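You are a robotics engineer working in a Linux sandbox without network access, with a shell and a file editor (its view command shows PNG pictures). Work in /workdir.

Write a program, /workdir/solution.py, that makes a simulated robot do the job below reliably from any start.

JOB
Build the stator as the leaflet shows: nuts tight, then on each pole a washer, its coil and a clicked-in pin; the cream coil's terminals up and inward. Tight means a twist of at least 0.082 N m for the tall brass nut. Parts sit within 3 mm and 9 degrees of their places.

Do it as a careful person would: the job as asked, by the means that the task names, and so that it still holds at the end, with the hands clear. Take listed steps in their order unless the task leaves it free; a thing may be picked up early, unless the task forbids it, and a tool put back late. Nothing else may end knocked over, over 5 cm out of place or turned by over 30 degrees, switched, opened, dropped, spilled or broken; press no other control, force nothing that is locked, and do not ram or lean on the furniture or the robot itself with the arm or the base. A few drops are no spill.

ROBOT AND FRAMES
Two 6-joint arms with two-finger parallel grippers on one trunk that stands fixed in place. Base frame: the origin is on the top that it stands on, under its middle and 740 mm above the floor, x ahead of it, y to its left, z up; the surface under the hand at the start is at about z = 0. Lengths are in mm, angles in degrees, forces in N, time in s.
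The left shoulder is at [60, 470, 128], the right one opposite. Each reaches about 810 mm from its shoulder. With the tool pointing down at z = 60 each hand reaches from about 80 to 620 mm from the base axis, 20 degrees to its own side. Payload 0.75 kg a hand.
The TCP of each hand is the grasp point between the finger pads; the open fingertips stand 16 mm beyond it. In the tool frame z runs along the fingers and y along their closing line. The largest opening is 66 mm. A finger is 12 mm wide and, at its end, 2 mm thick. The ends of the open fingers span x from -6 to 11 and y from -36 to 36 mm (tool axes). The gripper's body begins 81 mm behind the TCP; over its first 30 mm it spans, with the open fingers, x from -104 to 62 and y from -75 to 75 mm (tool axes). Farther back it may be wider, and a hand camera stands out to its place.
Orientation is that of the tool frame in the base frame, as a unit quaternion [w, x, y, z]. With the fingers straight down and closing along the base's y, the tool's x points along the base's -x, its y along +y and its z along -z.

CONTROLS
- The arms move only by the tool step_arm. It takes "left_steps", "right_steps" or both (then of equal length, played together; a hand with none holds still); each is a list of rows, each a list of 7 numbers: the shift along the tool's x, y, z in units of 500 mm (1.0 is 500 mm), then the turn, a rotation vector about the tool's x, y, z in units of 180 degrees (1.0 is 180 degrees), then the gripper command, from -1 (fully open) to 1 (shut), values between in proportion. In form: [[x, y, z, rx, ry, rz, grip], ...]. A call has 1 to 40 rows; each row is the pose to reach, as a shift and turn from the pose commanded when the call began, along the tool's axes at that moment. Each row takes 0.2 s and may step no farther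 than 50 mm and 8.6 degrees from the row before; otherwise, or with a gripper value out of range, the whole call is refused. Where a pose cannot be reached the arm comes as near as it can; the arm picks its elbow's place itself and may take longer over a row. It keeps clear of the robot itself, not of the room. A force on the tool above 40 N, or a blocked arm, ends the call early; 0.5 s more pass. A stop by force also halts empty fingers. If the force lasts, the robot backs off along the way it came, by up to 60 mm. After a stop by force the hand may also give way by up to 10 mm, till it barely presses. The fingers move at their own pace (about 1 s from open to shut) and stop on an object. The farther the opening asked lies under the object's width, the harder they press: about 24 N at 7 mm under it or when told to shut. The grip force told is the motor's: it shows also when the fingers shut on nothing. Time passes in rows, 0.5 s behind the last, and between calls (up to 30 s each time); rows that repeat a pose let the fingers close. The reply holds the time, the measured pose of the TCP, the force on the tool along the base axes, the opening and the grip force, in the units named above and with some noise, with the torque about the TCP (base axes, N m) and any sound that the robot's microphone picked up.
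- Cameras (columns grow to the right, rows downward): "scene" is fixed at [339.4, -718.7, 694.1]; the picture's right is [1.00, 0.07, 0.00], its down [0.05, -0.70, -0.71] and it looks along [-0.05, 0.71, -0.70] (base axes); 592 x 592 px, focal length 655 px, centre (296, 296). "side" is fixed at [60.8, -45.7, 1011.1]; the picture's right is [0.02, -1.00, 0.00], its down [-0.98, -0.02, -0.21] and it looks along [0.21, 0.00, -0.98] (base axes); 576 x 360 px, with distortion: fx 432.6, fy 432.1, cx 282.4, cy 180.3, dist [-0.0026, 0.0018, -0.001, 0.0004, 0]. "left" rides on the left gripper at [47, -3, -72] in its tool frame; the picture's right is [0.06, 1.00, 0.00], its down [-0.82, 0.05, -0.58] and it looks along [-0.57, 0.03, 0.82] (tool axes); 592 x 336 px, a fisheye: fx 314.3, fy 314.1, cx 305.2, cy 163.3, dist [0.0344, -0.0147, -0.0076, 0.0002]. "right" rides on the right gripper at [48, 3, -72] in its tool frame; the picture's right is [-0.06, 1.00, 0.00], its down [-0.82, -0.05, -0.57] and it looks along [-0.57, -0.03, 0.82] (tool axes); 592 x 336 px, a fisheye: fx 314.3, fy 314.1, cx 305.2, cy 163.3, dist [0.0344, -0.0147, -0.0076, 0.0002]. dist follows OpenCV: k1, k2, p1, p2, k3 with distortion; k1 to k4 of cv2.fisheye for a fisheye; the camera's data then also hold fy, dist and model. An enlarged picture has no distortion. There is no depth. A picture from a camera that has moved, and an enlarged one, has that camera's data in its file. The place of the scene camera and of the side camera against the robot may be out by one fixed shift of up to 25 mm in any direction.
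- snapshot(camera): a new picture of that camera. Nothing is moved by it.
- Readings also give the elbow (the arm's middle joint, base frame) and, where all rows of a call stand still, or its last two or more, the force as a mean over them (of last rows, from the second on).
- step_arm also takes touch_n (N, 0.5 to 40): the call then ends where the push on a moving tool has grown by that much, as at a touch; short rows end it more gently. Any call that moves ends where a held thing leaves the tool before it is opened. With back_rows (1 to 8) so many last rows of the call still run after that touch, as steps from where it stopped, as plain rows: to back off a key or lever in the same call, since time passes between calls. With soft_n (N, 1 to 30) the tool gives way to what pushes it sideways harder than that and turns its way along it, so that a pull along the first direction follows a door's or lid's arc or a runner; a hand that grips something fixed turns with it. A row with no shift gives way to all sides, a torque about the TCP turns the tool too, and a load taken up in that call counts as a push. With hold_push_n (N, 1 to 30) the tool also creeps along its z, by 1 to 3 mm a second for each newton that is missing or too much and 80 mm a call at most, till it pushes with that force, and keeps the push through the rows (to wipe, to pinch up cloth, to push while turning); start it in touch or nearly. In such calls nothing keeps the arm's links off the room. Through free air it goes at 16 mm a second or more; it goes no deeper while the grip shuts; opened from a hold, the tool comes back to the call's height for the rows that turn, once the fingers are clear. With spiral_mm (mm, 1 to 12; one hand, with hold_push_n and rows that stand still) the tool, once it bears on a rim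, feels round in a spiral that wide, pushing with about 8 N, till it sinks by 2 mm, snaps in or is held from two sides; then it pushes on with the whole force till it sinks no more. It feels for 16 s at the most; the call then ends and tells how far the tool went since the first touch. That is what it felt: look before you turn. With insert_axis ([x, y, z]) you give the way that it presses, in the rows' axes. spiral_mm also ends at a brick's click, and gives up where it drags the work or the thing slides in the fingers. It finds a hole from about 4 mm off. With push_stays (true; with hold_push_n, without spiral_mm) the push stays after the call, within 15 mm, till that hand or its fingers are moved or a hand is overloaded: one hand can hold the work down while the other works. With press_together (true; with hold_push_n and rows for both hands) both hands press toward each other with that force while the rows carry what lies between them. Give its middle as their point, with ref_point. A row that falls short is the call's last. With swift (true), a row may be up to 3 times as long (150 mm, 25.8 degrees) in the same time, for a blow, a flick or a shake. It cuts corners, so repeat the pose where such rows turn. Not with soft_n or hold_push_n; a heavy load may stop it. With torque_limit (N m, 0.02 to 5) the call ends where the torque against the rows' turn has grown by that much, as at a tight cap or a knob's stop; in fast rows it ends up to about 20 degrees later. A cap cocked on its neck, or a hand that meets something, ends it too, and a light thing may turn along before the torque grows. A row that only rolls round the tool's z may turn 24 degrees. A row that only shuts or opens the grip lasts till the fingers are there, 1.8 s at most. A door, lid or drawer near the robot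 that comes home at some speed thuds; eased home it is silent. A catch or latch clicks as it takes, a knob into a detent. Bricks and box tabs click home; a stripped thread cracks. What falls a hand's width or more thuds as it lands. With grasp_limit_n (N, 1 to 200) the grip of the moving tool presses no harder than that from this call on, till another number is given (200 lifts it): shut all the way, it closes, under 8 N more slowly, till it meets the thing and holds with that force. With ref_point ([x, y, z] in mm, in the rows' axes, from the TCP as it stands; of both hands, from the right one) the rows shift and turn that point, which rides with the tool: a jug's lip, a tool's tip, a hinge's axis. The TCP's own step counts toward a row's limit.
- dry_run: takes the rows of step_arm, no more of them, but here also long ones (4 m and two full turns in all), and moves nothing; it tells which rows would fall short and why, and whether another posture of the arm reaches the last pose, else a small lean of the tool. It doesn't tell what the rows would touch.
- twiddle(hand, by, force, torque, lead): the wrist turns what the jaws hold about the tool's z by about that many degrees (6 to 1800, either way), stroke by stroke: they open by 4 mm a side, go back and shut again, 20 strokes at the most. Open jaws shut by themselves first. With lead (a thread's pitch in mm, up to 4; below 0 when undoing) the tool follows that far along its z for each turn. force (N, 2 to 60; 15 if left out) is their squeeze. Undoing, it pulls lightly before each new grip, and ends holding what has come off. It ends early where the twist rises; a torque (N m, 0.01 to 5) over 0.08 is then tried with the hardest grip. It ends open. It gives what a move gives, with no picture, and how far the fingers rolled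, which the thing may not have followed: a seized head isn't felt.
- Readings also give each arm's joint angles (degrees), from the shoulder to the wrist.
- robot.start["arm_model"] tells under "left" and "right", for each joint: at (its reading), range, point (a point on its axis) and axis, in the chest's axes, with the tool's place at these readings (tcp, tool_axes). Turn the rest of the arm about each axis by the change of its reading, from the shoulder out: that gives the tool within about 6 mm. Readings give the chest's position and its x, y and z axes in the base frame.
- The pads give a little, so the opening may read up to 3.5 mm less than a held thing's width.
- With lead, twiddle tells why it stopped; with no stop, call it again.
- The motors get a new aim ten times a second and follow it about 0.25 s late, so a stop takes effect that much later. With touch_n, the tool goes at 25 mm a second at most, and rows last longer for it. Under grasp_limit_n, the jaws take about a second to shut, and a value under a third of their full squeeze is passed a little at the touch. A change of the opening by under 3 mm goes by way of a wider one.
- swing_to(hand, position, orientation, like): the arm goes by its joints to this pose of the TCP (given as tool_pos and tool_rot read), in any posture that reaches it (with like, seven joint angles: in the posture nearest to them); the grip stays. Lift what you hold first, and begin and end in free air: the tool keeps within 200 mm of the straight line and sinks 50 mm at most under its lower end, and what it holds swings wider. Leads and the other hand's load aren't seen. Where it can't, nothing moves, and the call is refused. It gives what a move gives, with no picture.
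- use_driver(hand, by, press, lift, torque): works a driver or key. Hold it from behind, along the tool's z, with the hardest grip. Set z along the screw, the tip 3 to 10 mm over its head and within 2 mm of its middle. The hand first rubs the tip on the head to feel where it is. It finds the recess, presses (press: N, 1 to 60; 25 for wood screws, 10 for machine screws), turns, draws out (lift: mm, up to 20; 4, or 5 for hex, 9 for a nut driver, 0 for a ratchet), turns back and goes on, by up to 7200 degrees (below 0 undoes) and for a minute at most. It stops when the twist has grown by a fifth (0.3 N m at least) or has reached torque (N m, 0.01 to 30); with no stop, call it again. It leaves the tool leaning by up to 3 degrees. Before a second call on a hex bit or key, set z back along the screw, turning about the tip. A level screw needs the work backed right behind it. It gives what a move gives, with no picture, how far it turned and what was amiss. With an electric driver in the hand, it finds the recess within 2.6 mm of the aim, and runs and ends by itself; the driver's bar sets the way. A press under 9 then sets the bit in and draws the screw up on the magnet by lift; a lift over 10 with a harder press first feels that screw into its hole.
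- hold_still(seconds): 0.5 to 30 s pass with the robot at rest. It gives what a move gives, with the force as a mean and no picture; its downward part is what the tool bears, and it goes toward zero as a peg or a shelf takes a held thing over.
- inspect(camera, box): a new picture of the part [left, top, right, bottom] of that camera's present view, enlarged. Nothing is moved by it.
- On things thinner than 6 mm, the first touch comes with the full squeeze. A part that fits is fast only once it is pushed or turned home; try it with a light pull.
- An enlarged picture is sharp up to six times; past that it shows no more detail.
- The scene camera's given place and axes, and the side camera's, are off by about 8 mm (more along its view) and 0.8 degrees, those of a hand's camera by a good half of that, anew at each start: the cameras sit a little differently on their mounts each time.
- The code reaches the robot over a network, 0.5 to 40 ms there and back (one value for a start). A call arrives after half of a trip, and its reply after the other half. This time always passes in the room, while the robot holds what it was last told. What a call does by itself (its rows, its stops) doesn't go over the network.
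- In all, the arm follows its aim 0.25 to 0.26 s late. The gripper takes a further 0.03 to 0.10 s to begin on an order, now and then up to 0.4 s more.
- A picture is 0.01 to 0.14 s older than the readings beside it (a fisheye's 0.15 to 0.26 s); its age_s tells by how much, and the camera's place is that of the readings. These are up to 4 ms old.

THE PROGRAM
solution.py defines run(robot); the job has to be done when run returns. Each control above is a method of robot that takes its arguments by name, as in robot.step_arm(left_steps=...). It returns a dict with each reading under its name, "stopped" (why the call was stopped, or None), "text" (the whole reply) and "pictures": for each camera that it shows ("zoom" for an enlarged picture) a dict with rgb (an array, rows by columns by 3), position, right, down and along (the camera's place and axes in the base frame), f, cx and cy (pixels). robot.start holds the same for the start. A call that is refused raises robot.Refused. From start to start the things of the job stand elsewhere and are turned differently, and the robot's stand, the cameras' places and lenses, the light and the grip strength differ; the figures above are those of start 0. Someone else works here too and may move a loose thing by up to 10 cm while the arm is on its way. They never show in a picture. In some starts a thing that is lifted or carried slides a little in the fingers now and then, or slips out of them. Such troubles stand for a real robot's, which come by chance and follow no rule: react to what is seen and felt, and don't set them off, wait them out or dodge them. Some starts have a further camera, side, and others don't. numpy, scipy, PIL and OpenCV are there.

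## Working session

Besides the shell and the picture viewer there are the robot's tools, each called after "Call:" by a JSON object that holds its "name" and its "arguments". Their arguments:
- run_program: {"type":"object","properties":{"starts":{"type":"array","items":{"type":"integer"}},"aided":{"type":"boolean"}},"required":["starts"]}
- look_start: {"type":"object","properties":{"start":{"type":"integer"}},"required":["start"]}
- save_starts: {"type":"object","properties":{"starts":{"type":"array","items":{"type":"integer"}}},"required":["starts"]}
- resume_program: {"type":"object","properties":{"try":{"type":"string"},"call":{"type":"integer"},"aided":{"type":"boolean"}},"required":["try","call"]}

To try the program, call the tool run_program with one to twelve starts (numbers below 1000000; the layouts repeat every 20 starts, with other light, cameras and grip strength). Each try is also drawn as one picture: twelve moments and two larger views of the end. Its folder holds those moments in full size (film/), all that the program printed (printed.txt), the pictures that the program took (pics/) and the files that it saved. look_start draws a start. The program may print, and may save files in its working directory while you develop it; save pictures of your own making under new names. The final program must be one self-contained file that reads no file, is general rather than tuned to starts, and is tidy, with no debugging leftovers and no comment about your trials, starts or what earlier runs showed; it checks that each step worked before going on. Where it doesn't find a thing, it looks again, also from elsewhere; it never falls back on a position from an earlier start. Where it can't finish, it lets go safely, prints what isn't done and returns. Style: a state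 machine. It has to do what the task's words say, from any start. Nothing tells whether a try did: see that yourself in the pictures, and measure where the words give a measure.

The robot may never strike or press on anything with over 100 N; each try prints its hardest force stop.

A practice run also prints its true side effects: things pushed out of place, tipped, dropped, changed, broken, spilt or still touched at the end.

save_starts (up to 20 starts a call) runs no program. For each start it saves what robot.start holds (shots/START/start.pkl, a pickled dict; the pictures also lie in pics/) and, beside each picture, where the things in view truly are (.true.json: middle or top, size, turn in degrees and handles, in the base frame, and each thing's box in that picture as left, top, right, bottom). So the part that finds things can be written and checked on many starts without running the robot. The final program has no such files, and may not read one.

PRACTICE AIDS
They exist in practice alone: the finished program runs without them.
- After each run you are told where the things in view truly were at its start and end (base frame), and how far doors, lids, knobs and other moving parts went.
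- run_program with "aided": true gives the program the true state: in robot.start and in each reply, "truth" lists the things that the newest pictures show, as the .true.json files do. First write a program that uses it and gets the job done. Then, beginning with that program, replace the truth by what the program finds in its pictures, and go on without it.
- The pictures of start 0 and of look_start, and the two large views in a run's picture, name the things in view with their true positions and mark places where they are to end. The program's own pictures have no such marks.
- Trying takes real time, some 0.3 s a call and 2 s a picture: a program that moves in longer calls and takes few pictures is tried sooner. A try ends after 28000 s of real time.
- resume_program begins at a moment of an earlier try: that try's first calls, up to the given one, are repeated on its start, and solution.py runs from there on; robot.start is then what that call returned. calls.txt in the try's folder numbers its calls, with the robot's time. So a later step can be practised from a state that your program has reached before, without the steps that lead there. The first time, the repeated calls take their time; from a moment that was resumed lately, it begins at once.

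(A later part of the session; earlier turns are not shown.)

```bash
cd /workdir; cat src/m_job.py
```

```text
# ---------------------------------------------------------------------------------------------
# The job, as a state machine. Each state is a method that returns the next state.
# ---------------------------------------------------------------------------------------------

SIGHTINGS, MOST_TRIES, MOST_TROUBLES = 5, 14, 25
NUT_PITCH, NUT_TIGHT, WRIST_FRICTION = 0.8, 0.082, 0.03  # mm a turn; N m; N m that a reading has in excess
ENTRY_OFFSETS = [(0, 0), (0, 0), (0, 0.7), (0, -0.7), (0.8, 0), (-0.8, 0)]  # mm across the way in, try by try


class State(enum.Enum):
    CALIBRATE = "calibrate"
    SURVEY = "survey"
    PLAN = "plan"
    SEARCH = "search"
    FETCH = "fetch"
    SET_DOWN = "set_down"
    CARRY = "bring"
    ENTER = "enter"
    PUSH = "push"
    SCREW = "screw"
    TIGHTEN = "tighten"
    RELEASE = "release"
    CHECK = "check"
    RECOVER = "recover"
    FINISH = "finish"


class Job:
    def __init__(self, robot):
        self.arms = [Arm(robot, side) for side in ("right", "left")]
        self.bench, self.steps = Bench(self.arms), leaflet_steps()
        self.arm, self.task, self.troubles, self.reason = None, None, 0, ""
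        self.missing, self.put_off = None, set()

    # Moves and looks that several states use.

    def go(self, q):
        """Takes the working arm, with what it holds, to these readings."""
        held = self.task.held if self.task else None
        part, load = (None, None) if held is None else (self.task.part, carry(held, self.task.part.kind.corners))
        travel(self.arm, q, self.bench.blocks(part), self.bench.clutter, load)

    def go_above(self, tool):
        self.go(self.arm.solve(shift(z=HOVER) @ tool)[0])

    def move(self, tool, pace=8.0):
        self.arm.line(tool, pace)
        self.arm.confirm()

    def rise(self, height=HOVER):
        self.move(shift(z=height) @ self.arm.pose())

    def park(self):
        self.go(self.arm.solve(shift(280, self.arm.links.shoulder[1], 270) @ turn(y=180))[0])

    def call_up(self, arm):
        """Only one arm works at a time; the other waits over its own shoulder's side."""
        if self.arm not in (None, arm):
            self.park()
        self.arm, arm.opening = arm, OPEN

    def overlook(self, point, distance, unlike=(), aside=29.0, any_arm=False):
        """Points the camera at a place: steeply, but from another direction than those given."""
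        if any_arm:
            self.call_up(min(self.arms, key=lambda arm: norm(arm.links.shoulder - point) - 120 * (arm is self.arm)))
        q, rays = viewpoints(self.arm, point, distance, self.bench.blocks(), aside)
        if not len(q):
            return None
        slant = np.arccos(rays[:, 2]) / RAD
        cost = np.maximum(slant, 15) / 6 + effort(self.arm, q) + sum(lack(norm(rays - ray), 0.55, 0.15) for ray in unlike)
        self.go(q[cost.argmin()])
        return rays[cost.argmin()]

    def wide_view(self):
        arm = self.arm
        return arm.look(carry(arm.pose() @ arm.mount, 400 * arm.lens.rays(arm.lens.centre + lattice((-145, 145), (-165, 125)))))

    def spots(self):
        """Places whose pictures cover the bench, in the order of a round trip of each arm."""
        return [np.array([x, self.bench.fixture[1, 3] + y, 0.0])
                for y, way in ((290, 1), (80, -1), (-340, 1), (-130, -1)) for x in (120, 310, 500)[::way]]

    def seat_in(self, view, seat, others=()):
        """A seat's pose by the core or fixture in this picture, which is free of the arm's own errors.
        Where the picture shows too little of them, a wider one from the same place helps."""
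        bench = self.bench
        shape, pose = (CORE.shape, bench.core.pose) if seat.on_core else (FIXTURE, bench.fixture)
        point = (pose @ seat.place)[:3, 3]
        blockers = [pair for pair in bench.blockers(point, self.task.part, 120) if pair[0] is not shape] + list(others)

        def fit_in(picture, guess, doubt):
            return locate(picture, shape, [guess], resting(guess, point, doubt, (0.4, 0.4, 0.8)), 0, blockers)

        close = fit_in(view, pose, 1.0)
        if close.quality < SURE + 0.15 or close.count < 80:
            picture = self.arm.look(point[None], 60)
            wide = max((fit_in(picture, pose, doubt) for doubt in (1.0, 2.5)), key=lambda fit: fit.quality)
            pose = wide.pose if wide.quality > SURE and wide.count > 80 else pose
            close = fit_in(view, pose, 0.4)
        return (close.pose if close.quality > SURE and close.count > 25 else pose) @ seat.place

    def find_load(self, view):
        """Measures how the part lies in the fingers; tells whether it was seen there."""
        task, tool = self.task, self.arm.pose()
        pose, about = tool @ task.held, inv(task.held) @ shift(*PAD)
        fit = locate(view, task.part.kind.shape, [pose], spread((1, 0.5, 1), (1.5, 4, 1.5), about))
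        if fit.quality < SURE + 0.15:
            slid = [tool @ shift(*PAD) @ turn(y=angle) @ shift(x, 0, z) @ shift(*-PAD) @ task.held
                    for angle, x, z in lattice(range(-60, 61, 15), (-4, 0, 4), (-1, 4))]
            other = locate(view, task.part.kind.shape, slid, spread((2, 0.6, 2), (3, 7, 3), about), 2, tries=6)
            fit = other if other.quality > fit.quality + 0.05 else fit
        if fit.quality > SURE:
            task.held = inv(tool) @ fit.pose
            self.arm.balance = task.held[:3, 3]
        return fit.quality > SURE

    def load_view(self, *points):
        task = self.task
        return self.arm.look(np.vstack([carry(self.arm.pose() @ task.held, task.part.kind.corners), *points]), 16)

    def holding(self):
        return self.task is not None and self.task.held is not None and self.arm.width > 0.25 * self.task.hold.width

    def gripping(self):
        """Whether the jaws stand at the width of the chosen hold."""
        return -2.8 < self.arm.width - self.task.hold.width < 2

    def depth(self):
        """How far the held part is from home."""
        task = self.task
        way = task.part.kind.way
        return (carry(inv(task.target) @ self.arm.pose() @ task.held, way.tip) - way.tip) @ way.out

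    def on_way(self):
        """Whether the held part is in line with its seat, and not beside it."""
        task, way = self.task, self.task.part.kind.way
        return norm(carry(self.arm.pose() @ task.held, way.tip) - carry(way.at(task.target, self.depth()), way.tip)) < 4.5

    def started(self):
        """Whether the held part is far enough on its way to stay there."""
        way = self.task.part.kind.way
        return self.task.target is not None and self.depth() < way.entry - way.engaged and self.on_way()

    def tool_at(self, depth):
        return self.task.part.kind.way.at(self.task.target, depth) @ inv(self.task.held)

    def shortage(self, kind):
        """How many parts of a kind are needed and not known."""
        return (sum(seat.kind is kind for step in self.steps for seat in step)
                - sum(part.kind is kind for part in self.bench.parts))

    def lose(self, part, point):
        """Forgets a part that is not where it was thought to be."""
        self.bench.parts.remove(part)
        if part.seat:
            part.seat.part, part.seat.done = None, False
        self.task, self.missing = None, (part.kind, point)
        return State.SEARCH

    def give_up(self, reason):
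        self.reason = reason
        return State.FINISH

    # The states.

    def calibrate(self):
        """Each hand camera sees the fixture from several sides; that finds it and tells the joints' errors."""
        calibration = Calibration(self.arms)
        self.call_up(self.arms[1])
        for arm in self.arms:
            self.call_up(arm)
            tried, seen = [], 0
            while seen < SIGHTINGS:
                if len(tried) == 3 * SIGHTINGS:
                    return self.give_up("the fixture was not found")
                if not calibration.sightings:
                    calibration.guess(320 - 90 * (len(tried) // 5), (-40, -190, 110, -300, 220)[len(tried) % 5])
                point = calibration.fixture()[:3, 3] + 30 * UP
                q, rays = viewpoints(arm, point, 220 if seen else 280 if calibration.sightings else 340, self.bench.blocks(), 19)
                cost = lack(rays[:, 2], 0.72, 0.01) + 8 * effort(arm, q) * bool(seen)
                if tried:
                    cost -= np.min([norm((q - other)[:, 3:] * [1.5, 1.5, 0.6]) for other in tried], 0) * (1 if seen else 0.2)
                if not seen:
                    cost += 100 * arm.pose(q)[:, 2, 2] + np.abs(q[:, 5] + 90) / 3
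                tried.append(q[cost.argmin()] if len(q) else arm.q)
                self.go(tried[-1])
                seen += calibration.sight(arm, arm.look(point[None], 100 if seen else 170))
        self.bench.fixture = calibration.fixture()
        return State.SURVEY

    def survey(self):
        """Covers the bench with pictures, fills their gaps, and finds the parts in them."""
        bench, views = self.bench, []
        for k, spot in enumerate(self.spots()):
            self.call_up(self.arms[k < 6])
            if self.overlook(spot, 350) is not None:
                views.append(self.wide_view())
        bench.find_leaflet(views)
        for _ in range(4):
            spot = bench.blind_spot(views)
            if spot is not None and self.overlook(spot, 300, any_arm=True) is not None:
                views.append(self.wide_view())
        bench.find_racks(views)
        for kind in KINDS:
            bench.discover(kind, views, self.shortage(kind))
        bench.clutter = 36.0
        return State.PLAN

    def plan(self):
        """Picks the next grasp within the first step of the leaflet that is not done."""
        self.task = None
        seats = next(filter(None, ([seat for seat in step if not seat.done] for step in self.steps)), None)
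        if seats is None:
            return State.FINISH
        kind = seats[0].kind
        for other in KINDS:
            if self.shortage(other) and (other is kind or other not in self.put_off):
                self.missing = other, self.bench.hints.get(other, self.bench.fixture[:3, 3])
                return State.SEARCH
        planner, started = Planner(self.bench, kind), [seat for seat in seats if seat.part]
        parts = [part for part in self.bench.parts if part.kind is kind and part.seat is None]
        if started:
            self.task = planner.finish(started[0])
            if self.task is None:
                return self.give_up(f"no grip reaches the {kind.name} on its seat")
        else:
            self.task, part = planner.bring(parts, seats)
            if self.task is None:
                seats[0].tries += 3
                if seats[0].tries > MOST_TRIES:
                    return self.give_up(f"no grip reaches the {kind.name}")
                return self.lose(part, part.pose[:3, 3])
        self.task.seat.tries += 1
        if self.task.seat.tries > MOST_TRIES:
            return self.give_up(f"the {kind.name} did not go home")
        return State.FETCH

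    def search(self):
        """Looks for a missing part: round its last place from several sides, then over the whole bench,
        and closely at anything that might be it. A part that is not found is sought again when it is needed."""
        (kind, last), bench = self.missing, self.bench
        last = last * [1, 1, 0]
        spots = sorted(self.spots(), key=lambda spot: norm(spot - last))
        queue = [(last, 300), (last, 240), (last, 240)] + [(spot, 330) for spot in 2 * spots]
        seen, hints = {}, [last]
        while queue:
            spot, distance = queue.pop(0)
            rays = seen.setdefault(tuple(spot), [])
            ray = self.overlook(spot, distance, rays, any_arm=True)
            if ray is not None:
                rays.append(ray)
                if bench.discover(kind, [self.wide_view()], 1):
                    return State.PLAN
                hint = bench.hints.get(kind, last) * [1, 1, 0]
                if norm(hints - hint).min() > 30 and len(hints) < 8:
                    hints.append(hint)
                    queue.insert(0, (hint, 200))
        if kind in self.put_off:
            return self.give_up(f"a {kind.name} was not found")
        self.put_off.add(kind)
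        return State.PLAN

    def fetch(self):
        """Looks at the part from just above, grips it, and lifts it unless it is on its seat."""
        task = self.task
        part, kind, arm = task.part, task.part.kind, task.arm
        self.call_up(arm)
        self.go_above(part.pose @ task.grip)
        if part.seat:
            if not self.find_on_seat(arm.look(carry(part.pose, kind.corners), 22)):
                return State.CHECK
            if task.seat.done:
                return State.PLAN
        else:
            pose = self.bench.examine(arm.look(carry(part.pose, kind.corners), 20), part)
            if pose is None:
                self.bench.false_finds.append((kind, carry(part.pose, kind.middle)))
                return self.lose(part, part.pose[:3, 3])
            moved, part.pose = gap(part.pose, pose), pose
            cost = loose_cost(arm, pose, task.grip[None], np.array([task.hold.width]), self.bench.blocks(part), least=-0.5)
            if norm(moved[:3]) > 14 or norm(moved[3:]) > 35 or cost[0] == np.inf:
                return State.PLAN
        goal, width = part.pose @ task.grip, np.array([task.hold.width])
        blocks = self.bench.blocks(part)
        rooms = {margin: finger_room(goal[None], width, margin, blocks)[0] for margin in (PICK_MARGIN, 7, 4)}
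        arm.fingers(task.hold.width + max(rooms, key=lambda margin: min(rooms[margin], 1.5) + margin / 5))
        if norm(gap(shift(z=HOVER) @ goal, arm.pose())) > 5:
            self.move(shift(z=HOVER - 8) @ goal)
        if arm.opening < task.hold.width + 6:
            self.move(shift(z=9) @ goal)
            arm.settle(shift(z=9) @ goal, PAD, (1, 1, 2, 2, 2, 2))
        self.move(goal)
        arm.settle(goal, PAD, (0.45, 0.45, 0.8, 1, 1, 2) if part.seat and kind is NUT else (0.8, 0.7, 0.8, 1.5, 1.5, 1.5), goal[:3, :3])
        arm.confirm()
        arm.tried.append(arm.q)
        if norm(carry(arm.pose(), PAD) - carry(goal, PAD)) > 3:
            raise Stuck(f"the fingers did not get round the {kind.name}")
        arm.relax()
        off = gap(goal, arm.pose()) * [1, 0, 1, 0, 1, 0]
        arm.fingers(0)
        if not self.gripping():
            arm.fingers(task.hold.width + PICK_MARGIN)
            self.rise()
            return State.PLAN
        task.held = inv(task.grip @ nudge(off))
        if part.seat:
            return {"screw": State.SCREW, "tighten": State.TIGHTEN}.get(task.hold.use, State.PUSH)
        arm.weight, arm.balance = kind.weight, task.held[:3, 3]
        self.move(shift(z=HOVER) @ goal, 6)
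        if kind.weight and self.holding():
            taken = task.held
            if not self.find_load(self.load_view()) or norm(gap(taken, task.held)[3:]) > 8:
                self.move(shift(z=1) @ goal, 6)
                self.let_go()
                return State.PLAN
        return State.CARRY if task.spot is None else State.SET_DOWN

    def set_down(self):
        """Leaves the part on the table, to take it again with another grip or the other arm."""
        task, arm = self.task, self.arm
        self.go_above(task.spot @ inv(task.held))
        self.find_load(self.load_view())
        self.move(shift(z=4) @ task.spot @ inv(task.held))
        arm.settle(shift(z=2) @ task.spot @ inv(task.held), PAD, (3, 3, 1, 2, 2, 2))
        arm.inch(shift(z=-1) @ task.spot @ inv(task.held), PAD, (3, 3, 0.5, 2, 2, 2), rows=2)
        task.part.pose, task.part.set_downs = task.spot, task.part.set_downs + 1
        self.let_go()
        return State.PLAN

    def bring(self):
        """Brings the part above its seat and makes sure that, as it lies in the fingers, it can go in."""
        task, kind, planner = self.task, self.task.part.kind, Planner(self.bench, self.task.part.kind)
        seats = [seat for step in self.steps for seat in step if seat.kind is kind and seat.part is None]
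        sound = task.misses < 2 * len(ENTRY_OFFSETS)
        for _ in range(2):
            sound = sound and planner.reseat(task, seats)
            task.target = self.bench.seat_pose(task.seat)
            if sound and norm(gap(self.arm.pose(), shift(z=HOVER) @ self.tool_at(kind.way.entry + STAND_OFF))) > 15:
                self.go_above(self.tool_at(kind.way.entry + STAND_OFF))
                sound = self.find_load(self.load_view()) or self.gripping()
            if not self.holding():
                raise Stuck(f"the {kind.name} slipped out")
        if sound:
            return State.ENTER
        self.arm.tried.append(self.arm.q)
        task.spot = planner.put_aside(task)
        return State.SET_DOWN if task.spot is not None else self.give_up(f"the {kind.name} cannot be put anywhere")

    def enter(self):
        """Lines the part up by a picture of both it and its seat, and starts it on."""
        task, arm, kind = self.task, self.arm, self.task.part.kind
        way, before = kind.way, task.held
        self.move(self.tool_at(way.entry + STAND_OFF))
        view = self.load_view(carry(task.target, kind.corners))
        self.find_load(view)
        if np.abs(gap(before, task.held)).max() > 4:
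            self.rise()
            task.misses += 1
            return State.CARRY
        across, up = ENTRY_OFFSETS[task.misses % len(ENTRY_OFFSETS)]
        offset = across * np.array([0, 1, 0]) + up * np.cross(way.out, [0, 1, 0])
        task.target = self.seat_in(view, task.seat, [(kind.shape, arm.pose() @ task.held)]) @ shift(*offset)
        tip, axes = carry(task.held, way.tip), task.target[:3, :3]
        arm.settle(self.tool_at(way.entry + 2.5), tip, way.aim, axes)
        arm.confirm()
        arm.inch(self.tool_at(way.entry - 5), tip, np.maximum(way.aim, (0, 0, 0, 3, 3, 1)), axes, rows=3)
        if self.depth() > way.entry - 2.3 and way.feels:
            arm.feel(-axes @ way.out)
        if self.on_way() and (self.depth() < way.entry - 2.3 or not way.feels):
            self.slide_on(way.entry - way.engaged - 3)
        if self.started():
            return State.PUSH
        self.move(shift(*(axes @ way.out) * (way.entry + STAND_OFF - self.depth())) @ arm.pose(), 4)
        self.rise()
        task.misses += 1
        return State.CARRY

    def slide_on(self, goal):
        """Moves the part along its way in short stretches, as long as it follows."""
        while self.depth() > goal + 1.5:
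            before = self.depth()
            aim = max(goal, before - 10)
            self.move(self.tool_at(aim), 4)
            if aim == goal or self.depth() > before - 4:
                break

    def push(self):
        """Takes a started part home, or as near as the fingers allow; a pin is pressed till it clicks."""
        task, arm, part = self.task, self.arm, self.task.part
        way = part.kind.way
        self.slide_on(task.stop + 0.5 if task.stop > 2 else way.entry - 6 if part.kind is NUT else -1.5)
        if task.stop <= 2 and (self.depth() < 5 or part.kind is PIN):
            axes = task.target[:3, :3]
            for force in np.linspace(0, way.push, int(np.ceil(way.push / 4)) + 1)[1:]:
                if part.kind is PIN and arm.clicks > task.clicks and (self.depth() < 0.3 or force > 12):
                    break
                arm.inch(self.tool_at(self.depth() - 1.5), carry(task.held, way.tip), (0.6, 0.6, 0.6, 3, 3, 3), axes,
                         force=-force * axes @ way.out, rows=2)
            part.fast |= part.kind is PIN and arm.clicks > task.clicks
        return State.RELEASE

    def screw(self):
        """Runs the nut down in strokes of five flats, until it bears."""
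        task, arm = self.task, self.arm
        sign, axis, height, turned = arm.links.sign, task.target[:2, 3], arm.pose()[2, 3], 0.0
        for _ in range(12):
            before = arm.q[5]
            task.part.snug = not arm.roll(145 - sign * arm.order[5], torque_limit=0.06)
            turned += sign * (arm.q[5] - before)
            if task.part.snug or not self.gripping():
                break
            arm.fingers(19)
            arm.roll(-300)
            goal = arm.pose()
            goal[:3, 3] = *(axis - 12 * goal[:2, 2]), height - min(turned / 360 * NUT_PITCH, 5)
            arm.inch(goal, np.array([0, 0, 12.0]), (1, 1, 1, 2, 2, 9))
            arm.fingers(0)
            arm.confirm()
        return State.RELEASE

    def tighten(self):
        """Turns on in small steps till the twist is well over its mark, or the nut pries the jaws open."""
        arm, nut = self.arm, self.task.part
        width, readings, twist = arm.width, [0.0], 0.0
        while twist < 1.5 * NUT_TIGHT and abs(arm.width - width) < 0.6 and len(readings) < 14 and arm.roll(2.5, 2):
            readings.append(arm.twist() - WRIST_FRICTION)
            twist = max(twist, np.mean(readings[-2:]))
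        arm.roll(-5, 2)
        nut.twists.append(twist)
        nut.snug = twist > 0.5 * NUT_TIGHT
        nut.fast = twist > 1.25 * NUT_TIGHT or sum(other > NUT_TIGHT for other in nut.twists) >= 3
        return State.RELEASE

    def let_go(self):
        arm = self.arm
        arm.weight = 0.0
        arm.relax()
        arm.fingers(self.task.hold.width + RELEASE_MARGIN)
        self.task.held = None
        self.rise()

    def release(self):
        task = self.task
        task.part.pose = task.part.kind.way.at(self.bench.seat_pose(task.seat), max(self.depth(), 0))
        task.part.seat, task.seat.part = task.seat, task.part
        self.let_go()
        self.arm.fingers(OPEN)
        return State.CHECK

    def find_on_seat(self, view):
        """Finds the task's part somewhere along its way in; tells whether it is there."""
        task, bench = self.task, self.bench
        part, kind, way = task.part, task.part.kind, task.part.kind.way
        seat = self.seat_in(view, task.seat, [(kind.shape, part.pose)])
        hang = shift(z=-0.9 * way.out[0])
        guesses = [way.at(seat, depth) @ hang @ turn(z=yaw) for depth in np.arange(0, way.entry, 2)
                   for yaw in ((0, 15, 30, 45) if kind is NUT else [0])]
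        cov = spread(0.6 + way.out, (2, 7, 4) if kind is WASHER else (3, 3, 6 if kind is NUT else 2))
        fit = locate(view, kind.shape, guesses, cov, 1.0, bench.blockers(seat[:3, 3], part), tries=5)
        off = inv(seat) @ fit.pose
        depth = off[:3, 3] @ way.out
        if fit.quality <= SURE or norm(off[:3, 3] - depth * way.out) > 3.5:
            return False
        task.target, part.pose = seat, kind.nearest_twin(fit.pose, part.pose)
        tilt = np.arccos(min(way.out @ off[:3, :3] @ way.out, 1)) / RAD
        part.snug &= depth < way.home
        part.fast |= kind is PIN and depth < 0.8 and task.seat.tries > 3
        if part.fast and depth < way.home + 0.3 * max(task.seat.tries - 2, 0) * (kind is WASHER) and tilt < 6.5:
            task.seat.done, part.pose = True, bench.seat_pose(task.seat)
            bench.core = part if kind is CORE else bench.core
            for arm in self.arms:
                arm.tried.clear()
        self.dbg=(depth,tilt,*gap(seat,fit.pose))
        return True

    def check(self):
        """Sees where the part has come to rest, from other sides too if need be."""
        task, bench = self.task, self.bench
        part, seat = task.part, bench.seat_pose(task.seat)
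        rays = [unit((self.arm.pose() @ self.arm.mount)[:3, 3] - seat[:3, 3])]
        while not self.find_on_seat(self.arm.look(np.vstack([carry(pose, part.kind.corners) for pose in (seat, part.pose)]), 22)):
            ray = self.overlook(seat[:3, 3], 170, rays, 22) if len(rays) < 3 else None
            if ray is None:
                return self.lose(part, seat[:3, 3])
            rays.append(ray)
        return State.PLAN

    def recover(self):
        """After a move that was stopped or refused: goes on with the part if it is still held."""
        task, arm = self.task, self.arm
        arm.tried += [arm.q] * 2
        if self.bench.fixture is None or not self.bench.parts:
            self.rise()
            return State.CALIBRATE if self.bench.fixture is None else State.SURVEY
        if self.holding():
            if self.started():
                return State.RELEASE
            self.rise(20)
            task.misses += 1
            return State.CARRY if task.spot is None else State.SET_DOWN
        place, dropped = carry(arm.pose(), PAD), task is not None and task.held is not None
        arm.weight = 0.0
        if dropped:
            task.held = None
        if place[2] < 90:
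            arm.fingers(max(arm.opening, task.hold.width + RELEASE_MARGIN) if task else arm.opening)
            self.rise()
        if dropped and task.part.seat:
            return State.CHECK
        return self.lose(task.part, place) if dropped else State.PLAN

    def finish(self):
        """Lets go of anything still held, takes the hand away and tells what is left undone."""
        if self.holding():
            self.task.spot = Planner(self.bench, self.task.part.kind).put_aside(self.task)
            self.set_down() if self.task.spot is not None else self.let_go()
        self.task, self.arm.opening = None, OPEN
        self.park()

    def report(self):
        left = [seat.kind.name for step in self.steps for seat in step if not seat.done]
        print(f"Not done: {', '.join(left)} ({self.reason})." if left else "The stator is built.")


def run(robot):
    job, state = Job(robot), State.CALIBRATE
    while state is not State.FINISH:
        try:
            state = getattr(job, state.value)()
        except (Stuck, robot.Refused) as trouble:
            job.troubles += 1
            job.arm.lose_step()
            state = State.RECOVER if job.troubles < MOST_TROUBLES else job.give_up(str(trouble))
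    try:
        job.finish()
    except (Stuck, robot.Refused) as trouble:
        print(f"The hand could not be taken away: {trouble}.")
    job.report()
```

```bash
cd /workdir; cat src/i_kit.py src/e_parts.py
```

```text
# ---------------------------------------------------------------------------------------------
# The kinds of part: how each looks, rests, is held and goes in. Then the steps of the leaflet.
# ---------------------------------------------------------------------------------------------

OUTWARD = np.array([1.0, 0.0, 0.0])
ALONG_X, ALONG_Y, ANY_TILT = turn(z=90), EYE, np.arange(0, 360, 7.5)


class Hold:
    """A point of a part between the pads, the closing line, the width there and how deep the point lies.
    It has a grip for each tilt about that line and each side of the camera. A hold with a use serves
    only for that, on the seat."""

    def __init__(self, point, line, width, depth, cost=0.0, beside=PAD[0], use=None, tilts=ANY_TILT, sides=(0, 180)):
        self.width, self.cost, self.use = width, cost, use
        self.grips = [shift(*point) @ line @ turn(z=side) @ turn(y=tilt) @ shift(-beside, 0, depth - FINGER_Z)
                      for side in sides for tilt in tilts]


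class Way:
    """How a part goes to its seat: against `out`, led by its point `tip`, engaged over the last `entry` mm.
    aim: the slack in mm and degrees where it enters; home: how many mm short it may stay; push: N at the end;
    engaged: mm after which it stays on by itself; feels: whether it may feel for its hole."""

    def __init__(self, out, tip, entry, aim, home, push, engaged=2.5, feels=False):
        self.out, self.tip, self.entry, self.aim = out, -tip * out, entry, aim
        self.home, self.push, self.engaged, self.feels = home, push, engaged, feels

    def at(self, seat, depth):
        return seat @ shift(*depth * self.out)


class Kind:
    """rests: poses on a level support, the usual one first; it can be set down in those of `stands`.
    tint: ranges of hue, saturation and brightness; turns and flips: its symmetries."""

    def __init__(self, name, shape, blocks, holds, way, rests, stands, tint,
                 turns=1, flips=False, lookalikes=1, weight=0.0):
        self.name, self.shape, self.blocks, self.way = name, shape, blocks, way
        self.rests, self.stands, self.tint, self.weight = rests, [rests[k] for k in stands], tint, weight
        self.twins = np.array([turn(z=360 * k / turns) @ turn(x=180 * flip)
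                               for flip in range(1 + flips) for k in range(turns)])
        self.lookalikes = [turn(z=360 * k / lookalikes) for k in range(1, lookalikes)]
        self.corners = np.vstack([block.corners() for block in blocks])
        self.middle = blocks[0].pose[:3, 3] if len(blocks) < 3 else np.zeros(3)
        self.size = norm(self.corners - self.middle).max()
        pairs = [(grip, hold) for hold in holds for grip in hold.grips
                 if clearance(carry(grip, finger_points(hold.width + 2.5))[None], blocks)[0] > 0.3]
        self.grips, self.holds = np.array([grip for grip, _ in pairs]), [hold for _, hold in pairs]

    def stances(self, rest, step):
        """The rest turned in steps about the upright, but for turns that look the same."""
        poses = []
        for yaw in np.arange(0, 360, step):
            pose = turn(z=yaw) @ rest
            if not any(np.abs(other @ self.twins - pose).max((1, 2)).min() < 1e-6 for other in poses):
                poses.append(pose)
        return poses

    def nearest_twin(self, pose, like):
        poses = pose @ self.twins
        return poses[(poses[:, :3, :3] * like[:3, :3]).sum((1, 2)).argmax()]


class Part:
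    def __init__(self, kind, pose):
        self.kind, self.pose, self.seat = kind, pose, None
        self.set_downs, self.fast, self.snug, self.twists = 0, kind not in (NUT, PIN), False, []

    def blocks(self):
        return [block.moved(self.pose) for block in self.kind.blocks]


class Seat:
    """A part's place, in the core's frame or else in the fixture's."""

    def __init__(self, kind, place, on_core=True):
        self.kind, self.place, self.on_core = kind, place, on_core
        self.part, self.done, self.tries = None, False, 0


def coil_kind(name, flange, winding, bulge, height, tint, terminals=False):
    return Kind(name, coil_shape(flange, winding, bulge, terminals),
                [Block(EYE, (COIL_T / 2, 18.4, height))] + [Block(shift(-8.8, 0, 18), (1.5, 9, 3.6))] * terminals,
                [Hold((x, 0, 0), ALONG_Y, 37.0, 2.5) for x in (-2.5, 2.5)] + [Hold((0, 0, 0), ALONG_X, COIL_T, 1.5, 3)],
                Way(OUTWARD, COIL_T / 2, 32.4, (1.5, 0.8, 0.45, 1.5, 2, 2), 0.9, 5, engaged=13),
                [shift(z=height), shift(z=COIL_T / 2) @ turn(y=-90), shift(z=18.5) @ turn(x=90)]
                + [shift(z=COIL_T / 2) @ turn(y=90), shift(z=18.5) @ turn(x=-90)] * terminals, [0, 1], tint,
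                turns=2 - terminals, flips=not terminals, lookalikes=1 + terminals)


# The heavy core is held near its middle, with each finger nested in the corner between a pole and the hub.
CORE = Kind("core", core_shape(),
            [Block(turn(z=a) @ shift(x), (half, wide, 6)) for a in POLES for x, half, wide in ((14, 14, 20.3), (45, 17, 9.55))],
            [Hold(carry(turn(z=a), (-18.5, 0, 2.75)), turn(z=a), width, 3.25, cost, tilts=[180 - lean], sides=[0])
             for a in POLES for lean, width, cost in ((7.5, 61.3, 0.6), (15, 62, 0), (22.5, 63, 0), (30, 64.3, 0.8))],
            Way(UP, 6, STUD_Z - POLE_Z + 6, (0.4, 0.4, 1.5, 0.7, 0.7, 0.8), 1.5, 3, feels=True),
            [shift(z=6)], [0], None, lookalikes=5, weight=5.2)
NUT = Kind("nut", nut_shape(), [Block(turn(z=a), (6, 3.46, 6)) for a in (0, 60, 120)],
           [Hold((0, 0, 1), ALONG_X, 12.0, 2.5), Hold((0, 0, 0), ALONG_Y, 13.9, 1.5, 4),
            Hold((0, 0, 2), ALONG_X, 12.0, 3.5, beside=0, use="screw", tilts=[180]),
            Hold((0, 0, 0), ALONG_X, 12.0, 4.5, use="tighten", tilts=[180])],
           Way(UP, 6, STUD_Z - CORE_Z, (0.45, 0.45, 1.3, 1.2, 1.2, 5), 1.5, 0, feels=True),
           [shift(z=6), shift(z=6) @ turn(y=90)], [0], ((33, 55), (0.42, 1), (0.2, 9)), turns=6, flips=True)
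WASHER = Kind("washer", washer_shape(), [Block(EYE, (WASHER_T / 2, 17.3, 13.3))],
              [Hold((0, 0, z), ALONG_Y, 34.6, 2, z / 5) for z in (0, 3)]
              + [Hold((4.5, 0, 0), ALONG_Y, 34.6, 2, use="push")],
              Way(OUTWARD, WASHER_T / 2, POLE_TIP - POLE_ROOT, (1.5, 0.8, 0.45, 1.5, 2, 2), 2.3, 3, engaged=8),
              [shift(z=18.5), shift(z=WASHER_T / 2) @ turn(y=90)], [], ((-25, 12), (0.33, 1), (0.15, 9)), turns=2, flips=True)
CREAM = coil_kind("cream coil", (18.0, 14.4), (18.6, 14.6), 0.9, 14.45, ((27, 58), (0.09, 0.33), (0.85, 9)), True)
COPPER = coil_kind("copper coil", (18.5, 14.8), (17.95, 14.2), 0.0, 14.95, ((13, 27), (0.42, 1), (0.25, 9)))
GREEN = coil_kind("green coil", (18.45, 14.7), (18.6, 15.15), 1.25, 15.1, ((100, 170), (0.3, 1), (0.15, 9)))
PIN = Kind("pin", pin_shape(), [post(6, 0, PIN_HEAD), post(2, -PIN_SHANK, 0)],
           [Hold((0, 0, 5.3), ALONG_Y, 12.0, 1.5), Hold((0, 0, 7), ALONG_Y, 12.0, 1, 1),
            Hold((0, 0, -7), ALONG_Y, 4.0, 1.5, 2, tilts=range(-45, 46, 15))],
           Way(UP, PIN_SHANK, PIN_SHANK, (0.35, 0.35, 1.2, 1.5, 1.5, 5), 1.5, 22, feels=True),
           [shift(z=PIN_SHANK), shift(z=6) @ turn(y=90), shift(z=PIN_HEAD) @ turn(x=180)], [1, 2],
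           ((37, 58), (0.5, 1), (0.3, 9)), turns=24)
PICKUP = Kind("pickup", pickup_shape(), [Block(shift(z=13.5), (6.45, 8.9, 13.5)), Block(shift(z=1.5), (6.5, 19, 1.5))],
              [Hold((0, 0, 17.5), ALONG_Y, 17.9, 1.5)],
              Way(UP, 0, DOWEL_Z - PLATE_Z, (0.35, 0.35, 1.2, 1, 1.5, 1), 1.8, 9, feels=True),
              [EYE, shift(z=6.5) @ turn(y=90)], [0], ((-180, 180), (0, 0.4), (0, 0.62)), turns=2)
KINDS = [GREEN, COPPER, WASHER, CREAM, NUT, PIN, CORE, PICKUP]
RIVALS = {NUT: PIN, PIN: NUT}  # alike in colour and size


def leaflet_steps():
    def on_poles(kind, poles, radius, height=0.0):
        return [Seat(kind, turn(z=angle) @ shift(radius, 0, height)) for angle in poles]

    coil_radius = POLE_ROOT + WASHER_T + COIL_T / 2
    return [[Seat(CORE, shift(z=POLE_Z), on_core=False)],
            on_poles(NUT, STUDS, STUD_RADIUS, 12),
            on_poles(WASHER, POLES, POLE_ROOT + WASHER_T / 2),
            on_poles(CREAM, POLES[:1], coil_radius),
            on_poles(COPPER, POLES[1:3], coil_radius),
            on_poles(GREEN, POLES[3:], coil_radius),
            on_poles(PIN, POLES, PIN_RADIUS, 6),
            [Seat(PICKUP, shift(DOWEL_RADIUS, 0, PLATE_Z), on_core=False)]]


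# ---------------------------------------------------------------------------------------------
# The kit. The fixture's frame lies on the table under the hub, with the SOURCE mark towards -x.
# ---------------------------------------------------------------------------------------------

BASE_Z, PLATE_Z, BOSS_Z, CORE_Z, HUB_Z, STUD_Z, DOWEL_Z = 5.8, 25.2, 41.2, 54.0, 54.6, 62.7, 33.2
POLE_Z = CORE_Z - 6
POLE_ROOT, POLE_TIP, PIN_RADIUS, STUD_RADIUS, DOWEL_RADIUS = 28.0, 62.0, 55.44, 21.5, 62.2
POLES, STUDS = (180, 108, -108, 36, -36), (72, -72)
WASHER_T, COIL_T, PIN_HEAD, PIN_SHANK = 1.6, 19.0, 10.65, 11.35
SIDEWAYS = turn(x=90) @ turn(y=90)


def fixture_shape():
    shape = Shape(1.5)
    shape.loft(circle(72.3, n=120), [(PLATE_Z - 3.45, 0), (PLATE_Z, 0)], creases=[0, 1])
    for angle in (72, 144, -72, -144):
        shape.mark(spun(oblong(2.84, 8.28, 2.83, 6) + [63.13, 0], angle), PLATE_Z, 1)
    shape.loft(circle(25.93, n=64), [(PLATE_Z, 0), (BOSS_Z, 0)], creases=[None, 1])
    shape.loft(circle(12.63, n=48), [(BOSS_Z, 0), (HUB_Z - 1.9, 0), (HUB_Z, 1.58)], creases=[None, 0, 1])
    shape.mark(circle(8.93, n=48), HUB_Z, 0)
    for sign in (1, -1):
        stud, dowel = turn(z=sign * STUDS[0]) @ shift(STUD_RADIUS), shift(DOWEL_RADIUS, 14 * sign)
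        shape.loft(circle(2.5, n=24), [(BOSS_Z, 0), (STUD_Z - 1, 0), (STUD_Z, 1)], stud, creases=[None, 0, 1])
        shape.loft(circle(2, n=24), [(PLATE_Z, 0), (DOWEL_Z - 1, 0), (DOWEL_Z, 1)], dowel, creases=[1, 0, 1])
        shape.solid(circle(2.5), BOSS_Z, STUD_Z, stud)
        shape.solid(circle(2), PLATE_Z, DOWEL_Z, dowel)
    shape.loft(oblong(60.1, 82), [(0, 0), (BASE_Z - 1, 0), (BASE_Z, 1)], creases=[0, 0, 0], sides=False)
    shape.solid(circle(72.3, n=120), PLATE_Z - 3.45, PLATE_Z)
    shape.solid(circle(25.9), PLATE_Z, BOSS_Z)
    shape.solid(circle(12.6), BOSS_Z, HUB_Z - 1)
    shape.solid(oblong(60.1, 82), 0, BASE_Z)
    return shape


def core_shape():
    """The white dot lies towards -x."""
    shape = Shape(1.2)
    pole = np.array([[POLE_ROOT, -9.55], [POLE_TIP - 1.6, -9.55], [POLE_TIP, -7.95], [POLE_TIP, 7.95],
                     [POLE_TIP - 1.6, 9.55], [POLE_ROOT, 9.55], [POLE_ROOT, POLE_ROOT * np.tan(36 * RAD)]])
    outline = np.vstack([spun(pole, 180 + 72 * k) for k in range(5)])
    shape.loft(outline, [(-6, 0), (6, 0)])
    shape.loft(circle(12.86, n=48), [(-6, 0), (6, 0)], hole=True)
    shape.spacing = 0.5
    for angle in POLES:
        shape.mark(spun(circle(2.1, PIN_RADIUS, n=24), angle), 6, 1)
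    for angle in STUDS:
        shape.mark(spun(circle(2.77, STUD_RADIUS, n=24), angle), 6, 1)
    shape.mark(circle(3.45, -STUD_RADIUS, n=24), 6, -1)
    shape.solid(outline, -6, 6, holes=[circle(12.86)])
    return shape


def nut_shape():
    """Two of its flats look along x."""
    shape = Shape(0.5)
    outline = spun(circle(6 / np.cos(30 * RAD), n=6), 30)
    shape.loft(outline, [(-6, 0), (6, 0)])
    shape.spacing = 0.25
    for face in (EYE, turn(x=180)):
        shape.mark(circle(2.8), 6, 1, face)
    shape.solid(outline, -6, 6)
    return shape


def washer_shape():
    """Its opening looks along x, as a coil's does."""
    shape = Shape(0.8)
    outline, bore, half = oblong(17.55, 13.45, 4.24, 6), oblong(10.54, 6.9), WASHER_T / 2
    shape.loft(outline, [(-half, 0.5), (-0.3, 0), (0.3, 0), (half, 0.5)], SIDEWAYS, creases=[0] * 4, sides=False)
    shape.loft(bore, [(-half, 0), (half, 0)], SIDEWAYS, creases=[0, 0], hole=True, sides=False)
    shape.solid(outline, -half, half, SIDEWAYS, [bore])
    return shape


def coil_shape(flange, winding, bulge, terminals):
    """Terminals sit on a tab that stands up from the flange at -x."""
    shape = Shape(0.8)
    half, inner, bore = COIL_T / 2, COIL_T / 2 - 1.35, oblong(10.45, 6.92)
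    for tab, side in ((False, SIDEWAYS), (terminals, turn(z=180) @ SIDEWAYS)):
        outline = oblong(*flange, 5.75, 6)
        if tab:
            outline = np.insert(outline, 7, [[11.6, 14.45], [8, 21.55], [-8, 21.55], [-11.6, 14.45]], axis=0)
        shape.loft(outline, [(inner, 0.4), (inner + 0.4, 0), (half - 0.4, 0), (half, 0.4)], side,
                   creases=[0] * 4, sides=False)
        shape.mark(bore, half, 0, side)
        shape.solid(outline, inner, half, side, [bore])
    levels = [(inner * x, bulge * abs(x) ** 2.5) for x in (-1, -0.8, -0.45, 0, 0.45, 0.8, 1)]
    shape.loft(oblong(*winding, 7.5, 6), levels, SIDEWAYS, creases=[1, 0, 0, 0, 0, 0, 1])
    shape.solid(oblong(*np.subtract(winding, 0.3 * bulge), 7.5, 6), -inner, inner, SIDEWAYS, [bore])
    return shape


def pin_shape():
    """Its origin is where head and shank meet."""
    shape = Shape(0.4)
    shape.loft(circle(6, n=48), [(0, 0), (PIN_HEAD - 1, 0), (PIN_HEAD, 1)])
    shape.loft(circle(2.1), [(-PIN_SHANK, 0.87), (1.35 - PIN_SHANK, 0), (0, 0)], creases=[0, 0, None])
    shape.solid(circle(6), 0, PIN_HEAD - 0.7)
    shape.solid(circle(2.1), 1 - PIN_SHANK, 0)
    return shape


def pickup_shape():
    """Its origin is under its foot, which is long in y."""
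    shape = Shape(0.7)
    foot, body = oblong(6.55, 19, 4.1, 2), oblong(6.45, 8.95, 1.5, 3)
    shape.loft(foot, [(0, 0), (3, 0)], sides=False)
    for sign in (1, -1):
        shape.mark(circle(2.3, 0, 14 * sign), 3, 1)
    shape.loft(body, [(3, 0), (25.7, 0), (26.6, 0.38), (27, 1.27)], creases=[1, 0, 0, 0])
    for side in (EYE, turn(z=180)):
        shape.mark(circle(2.86, 0, 19.7), 6.65, -1, side @ SIDEWAYS)
    shape.solid(foot, 0, 3)
    shape.solid(body, 3, 26.6)
    return shape


FIXTURE = fixture_shape()
```

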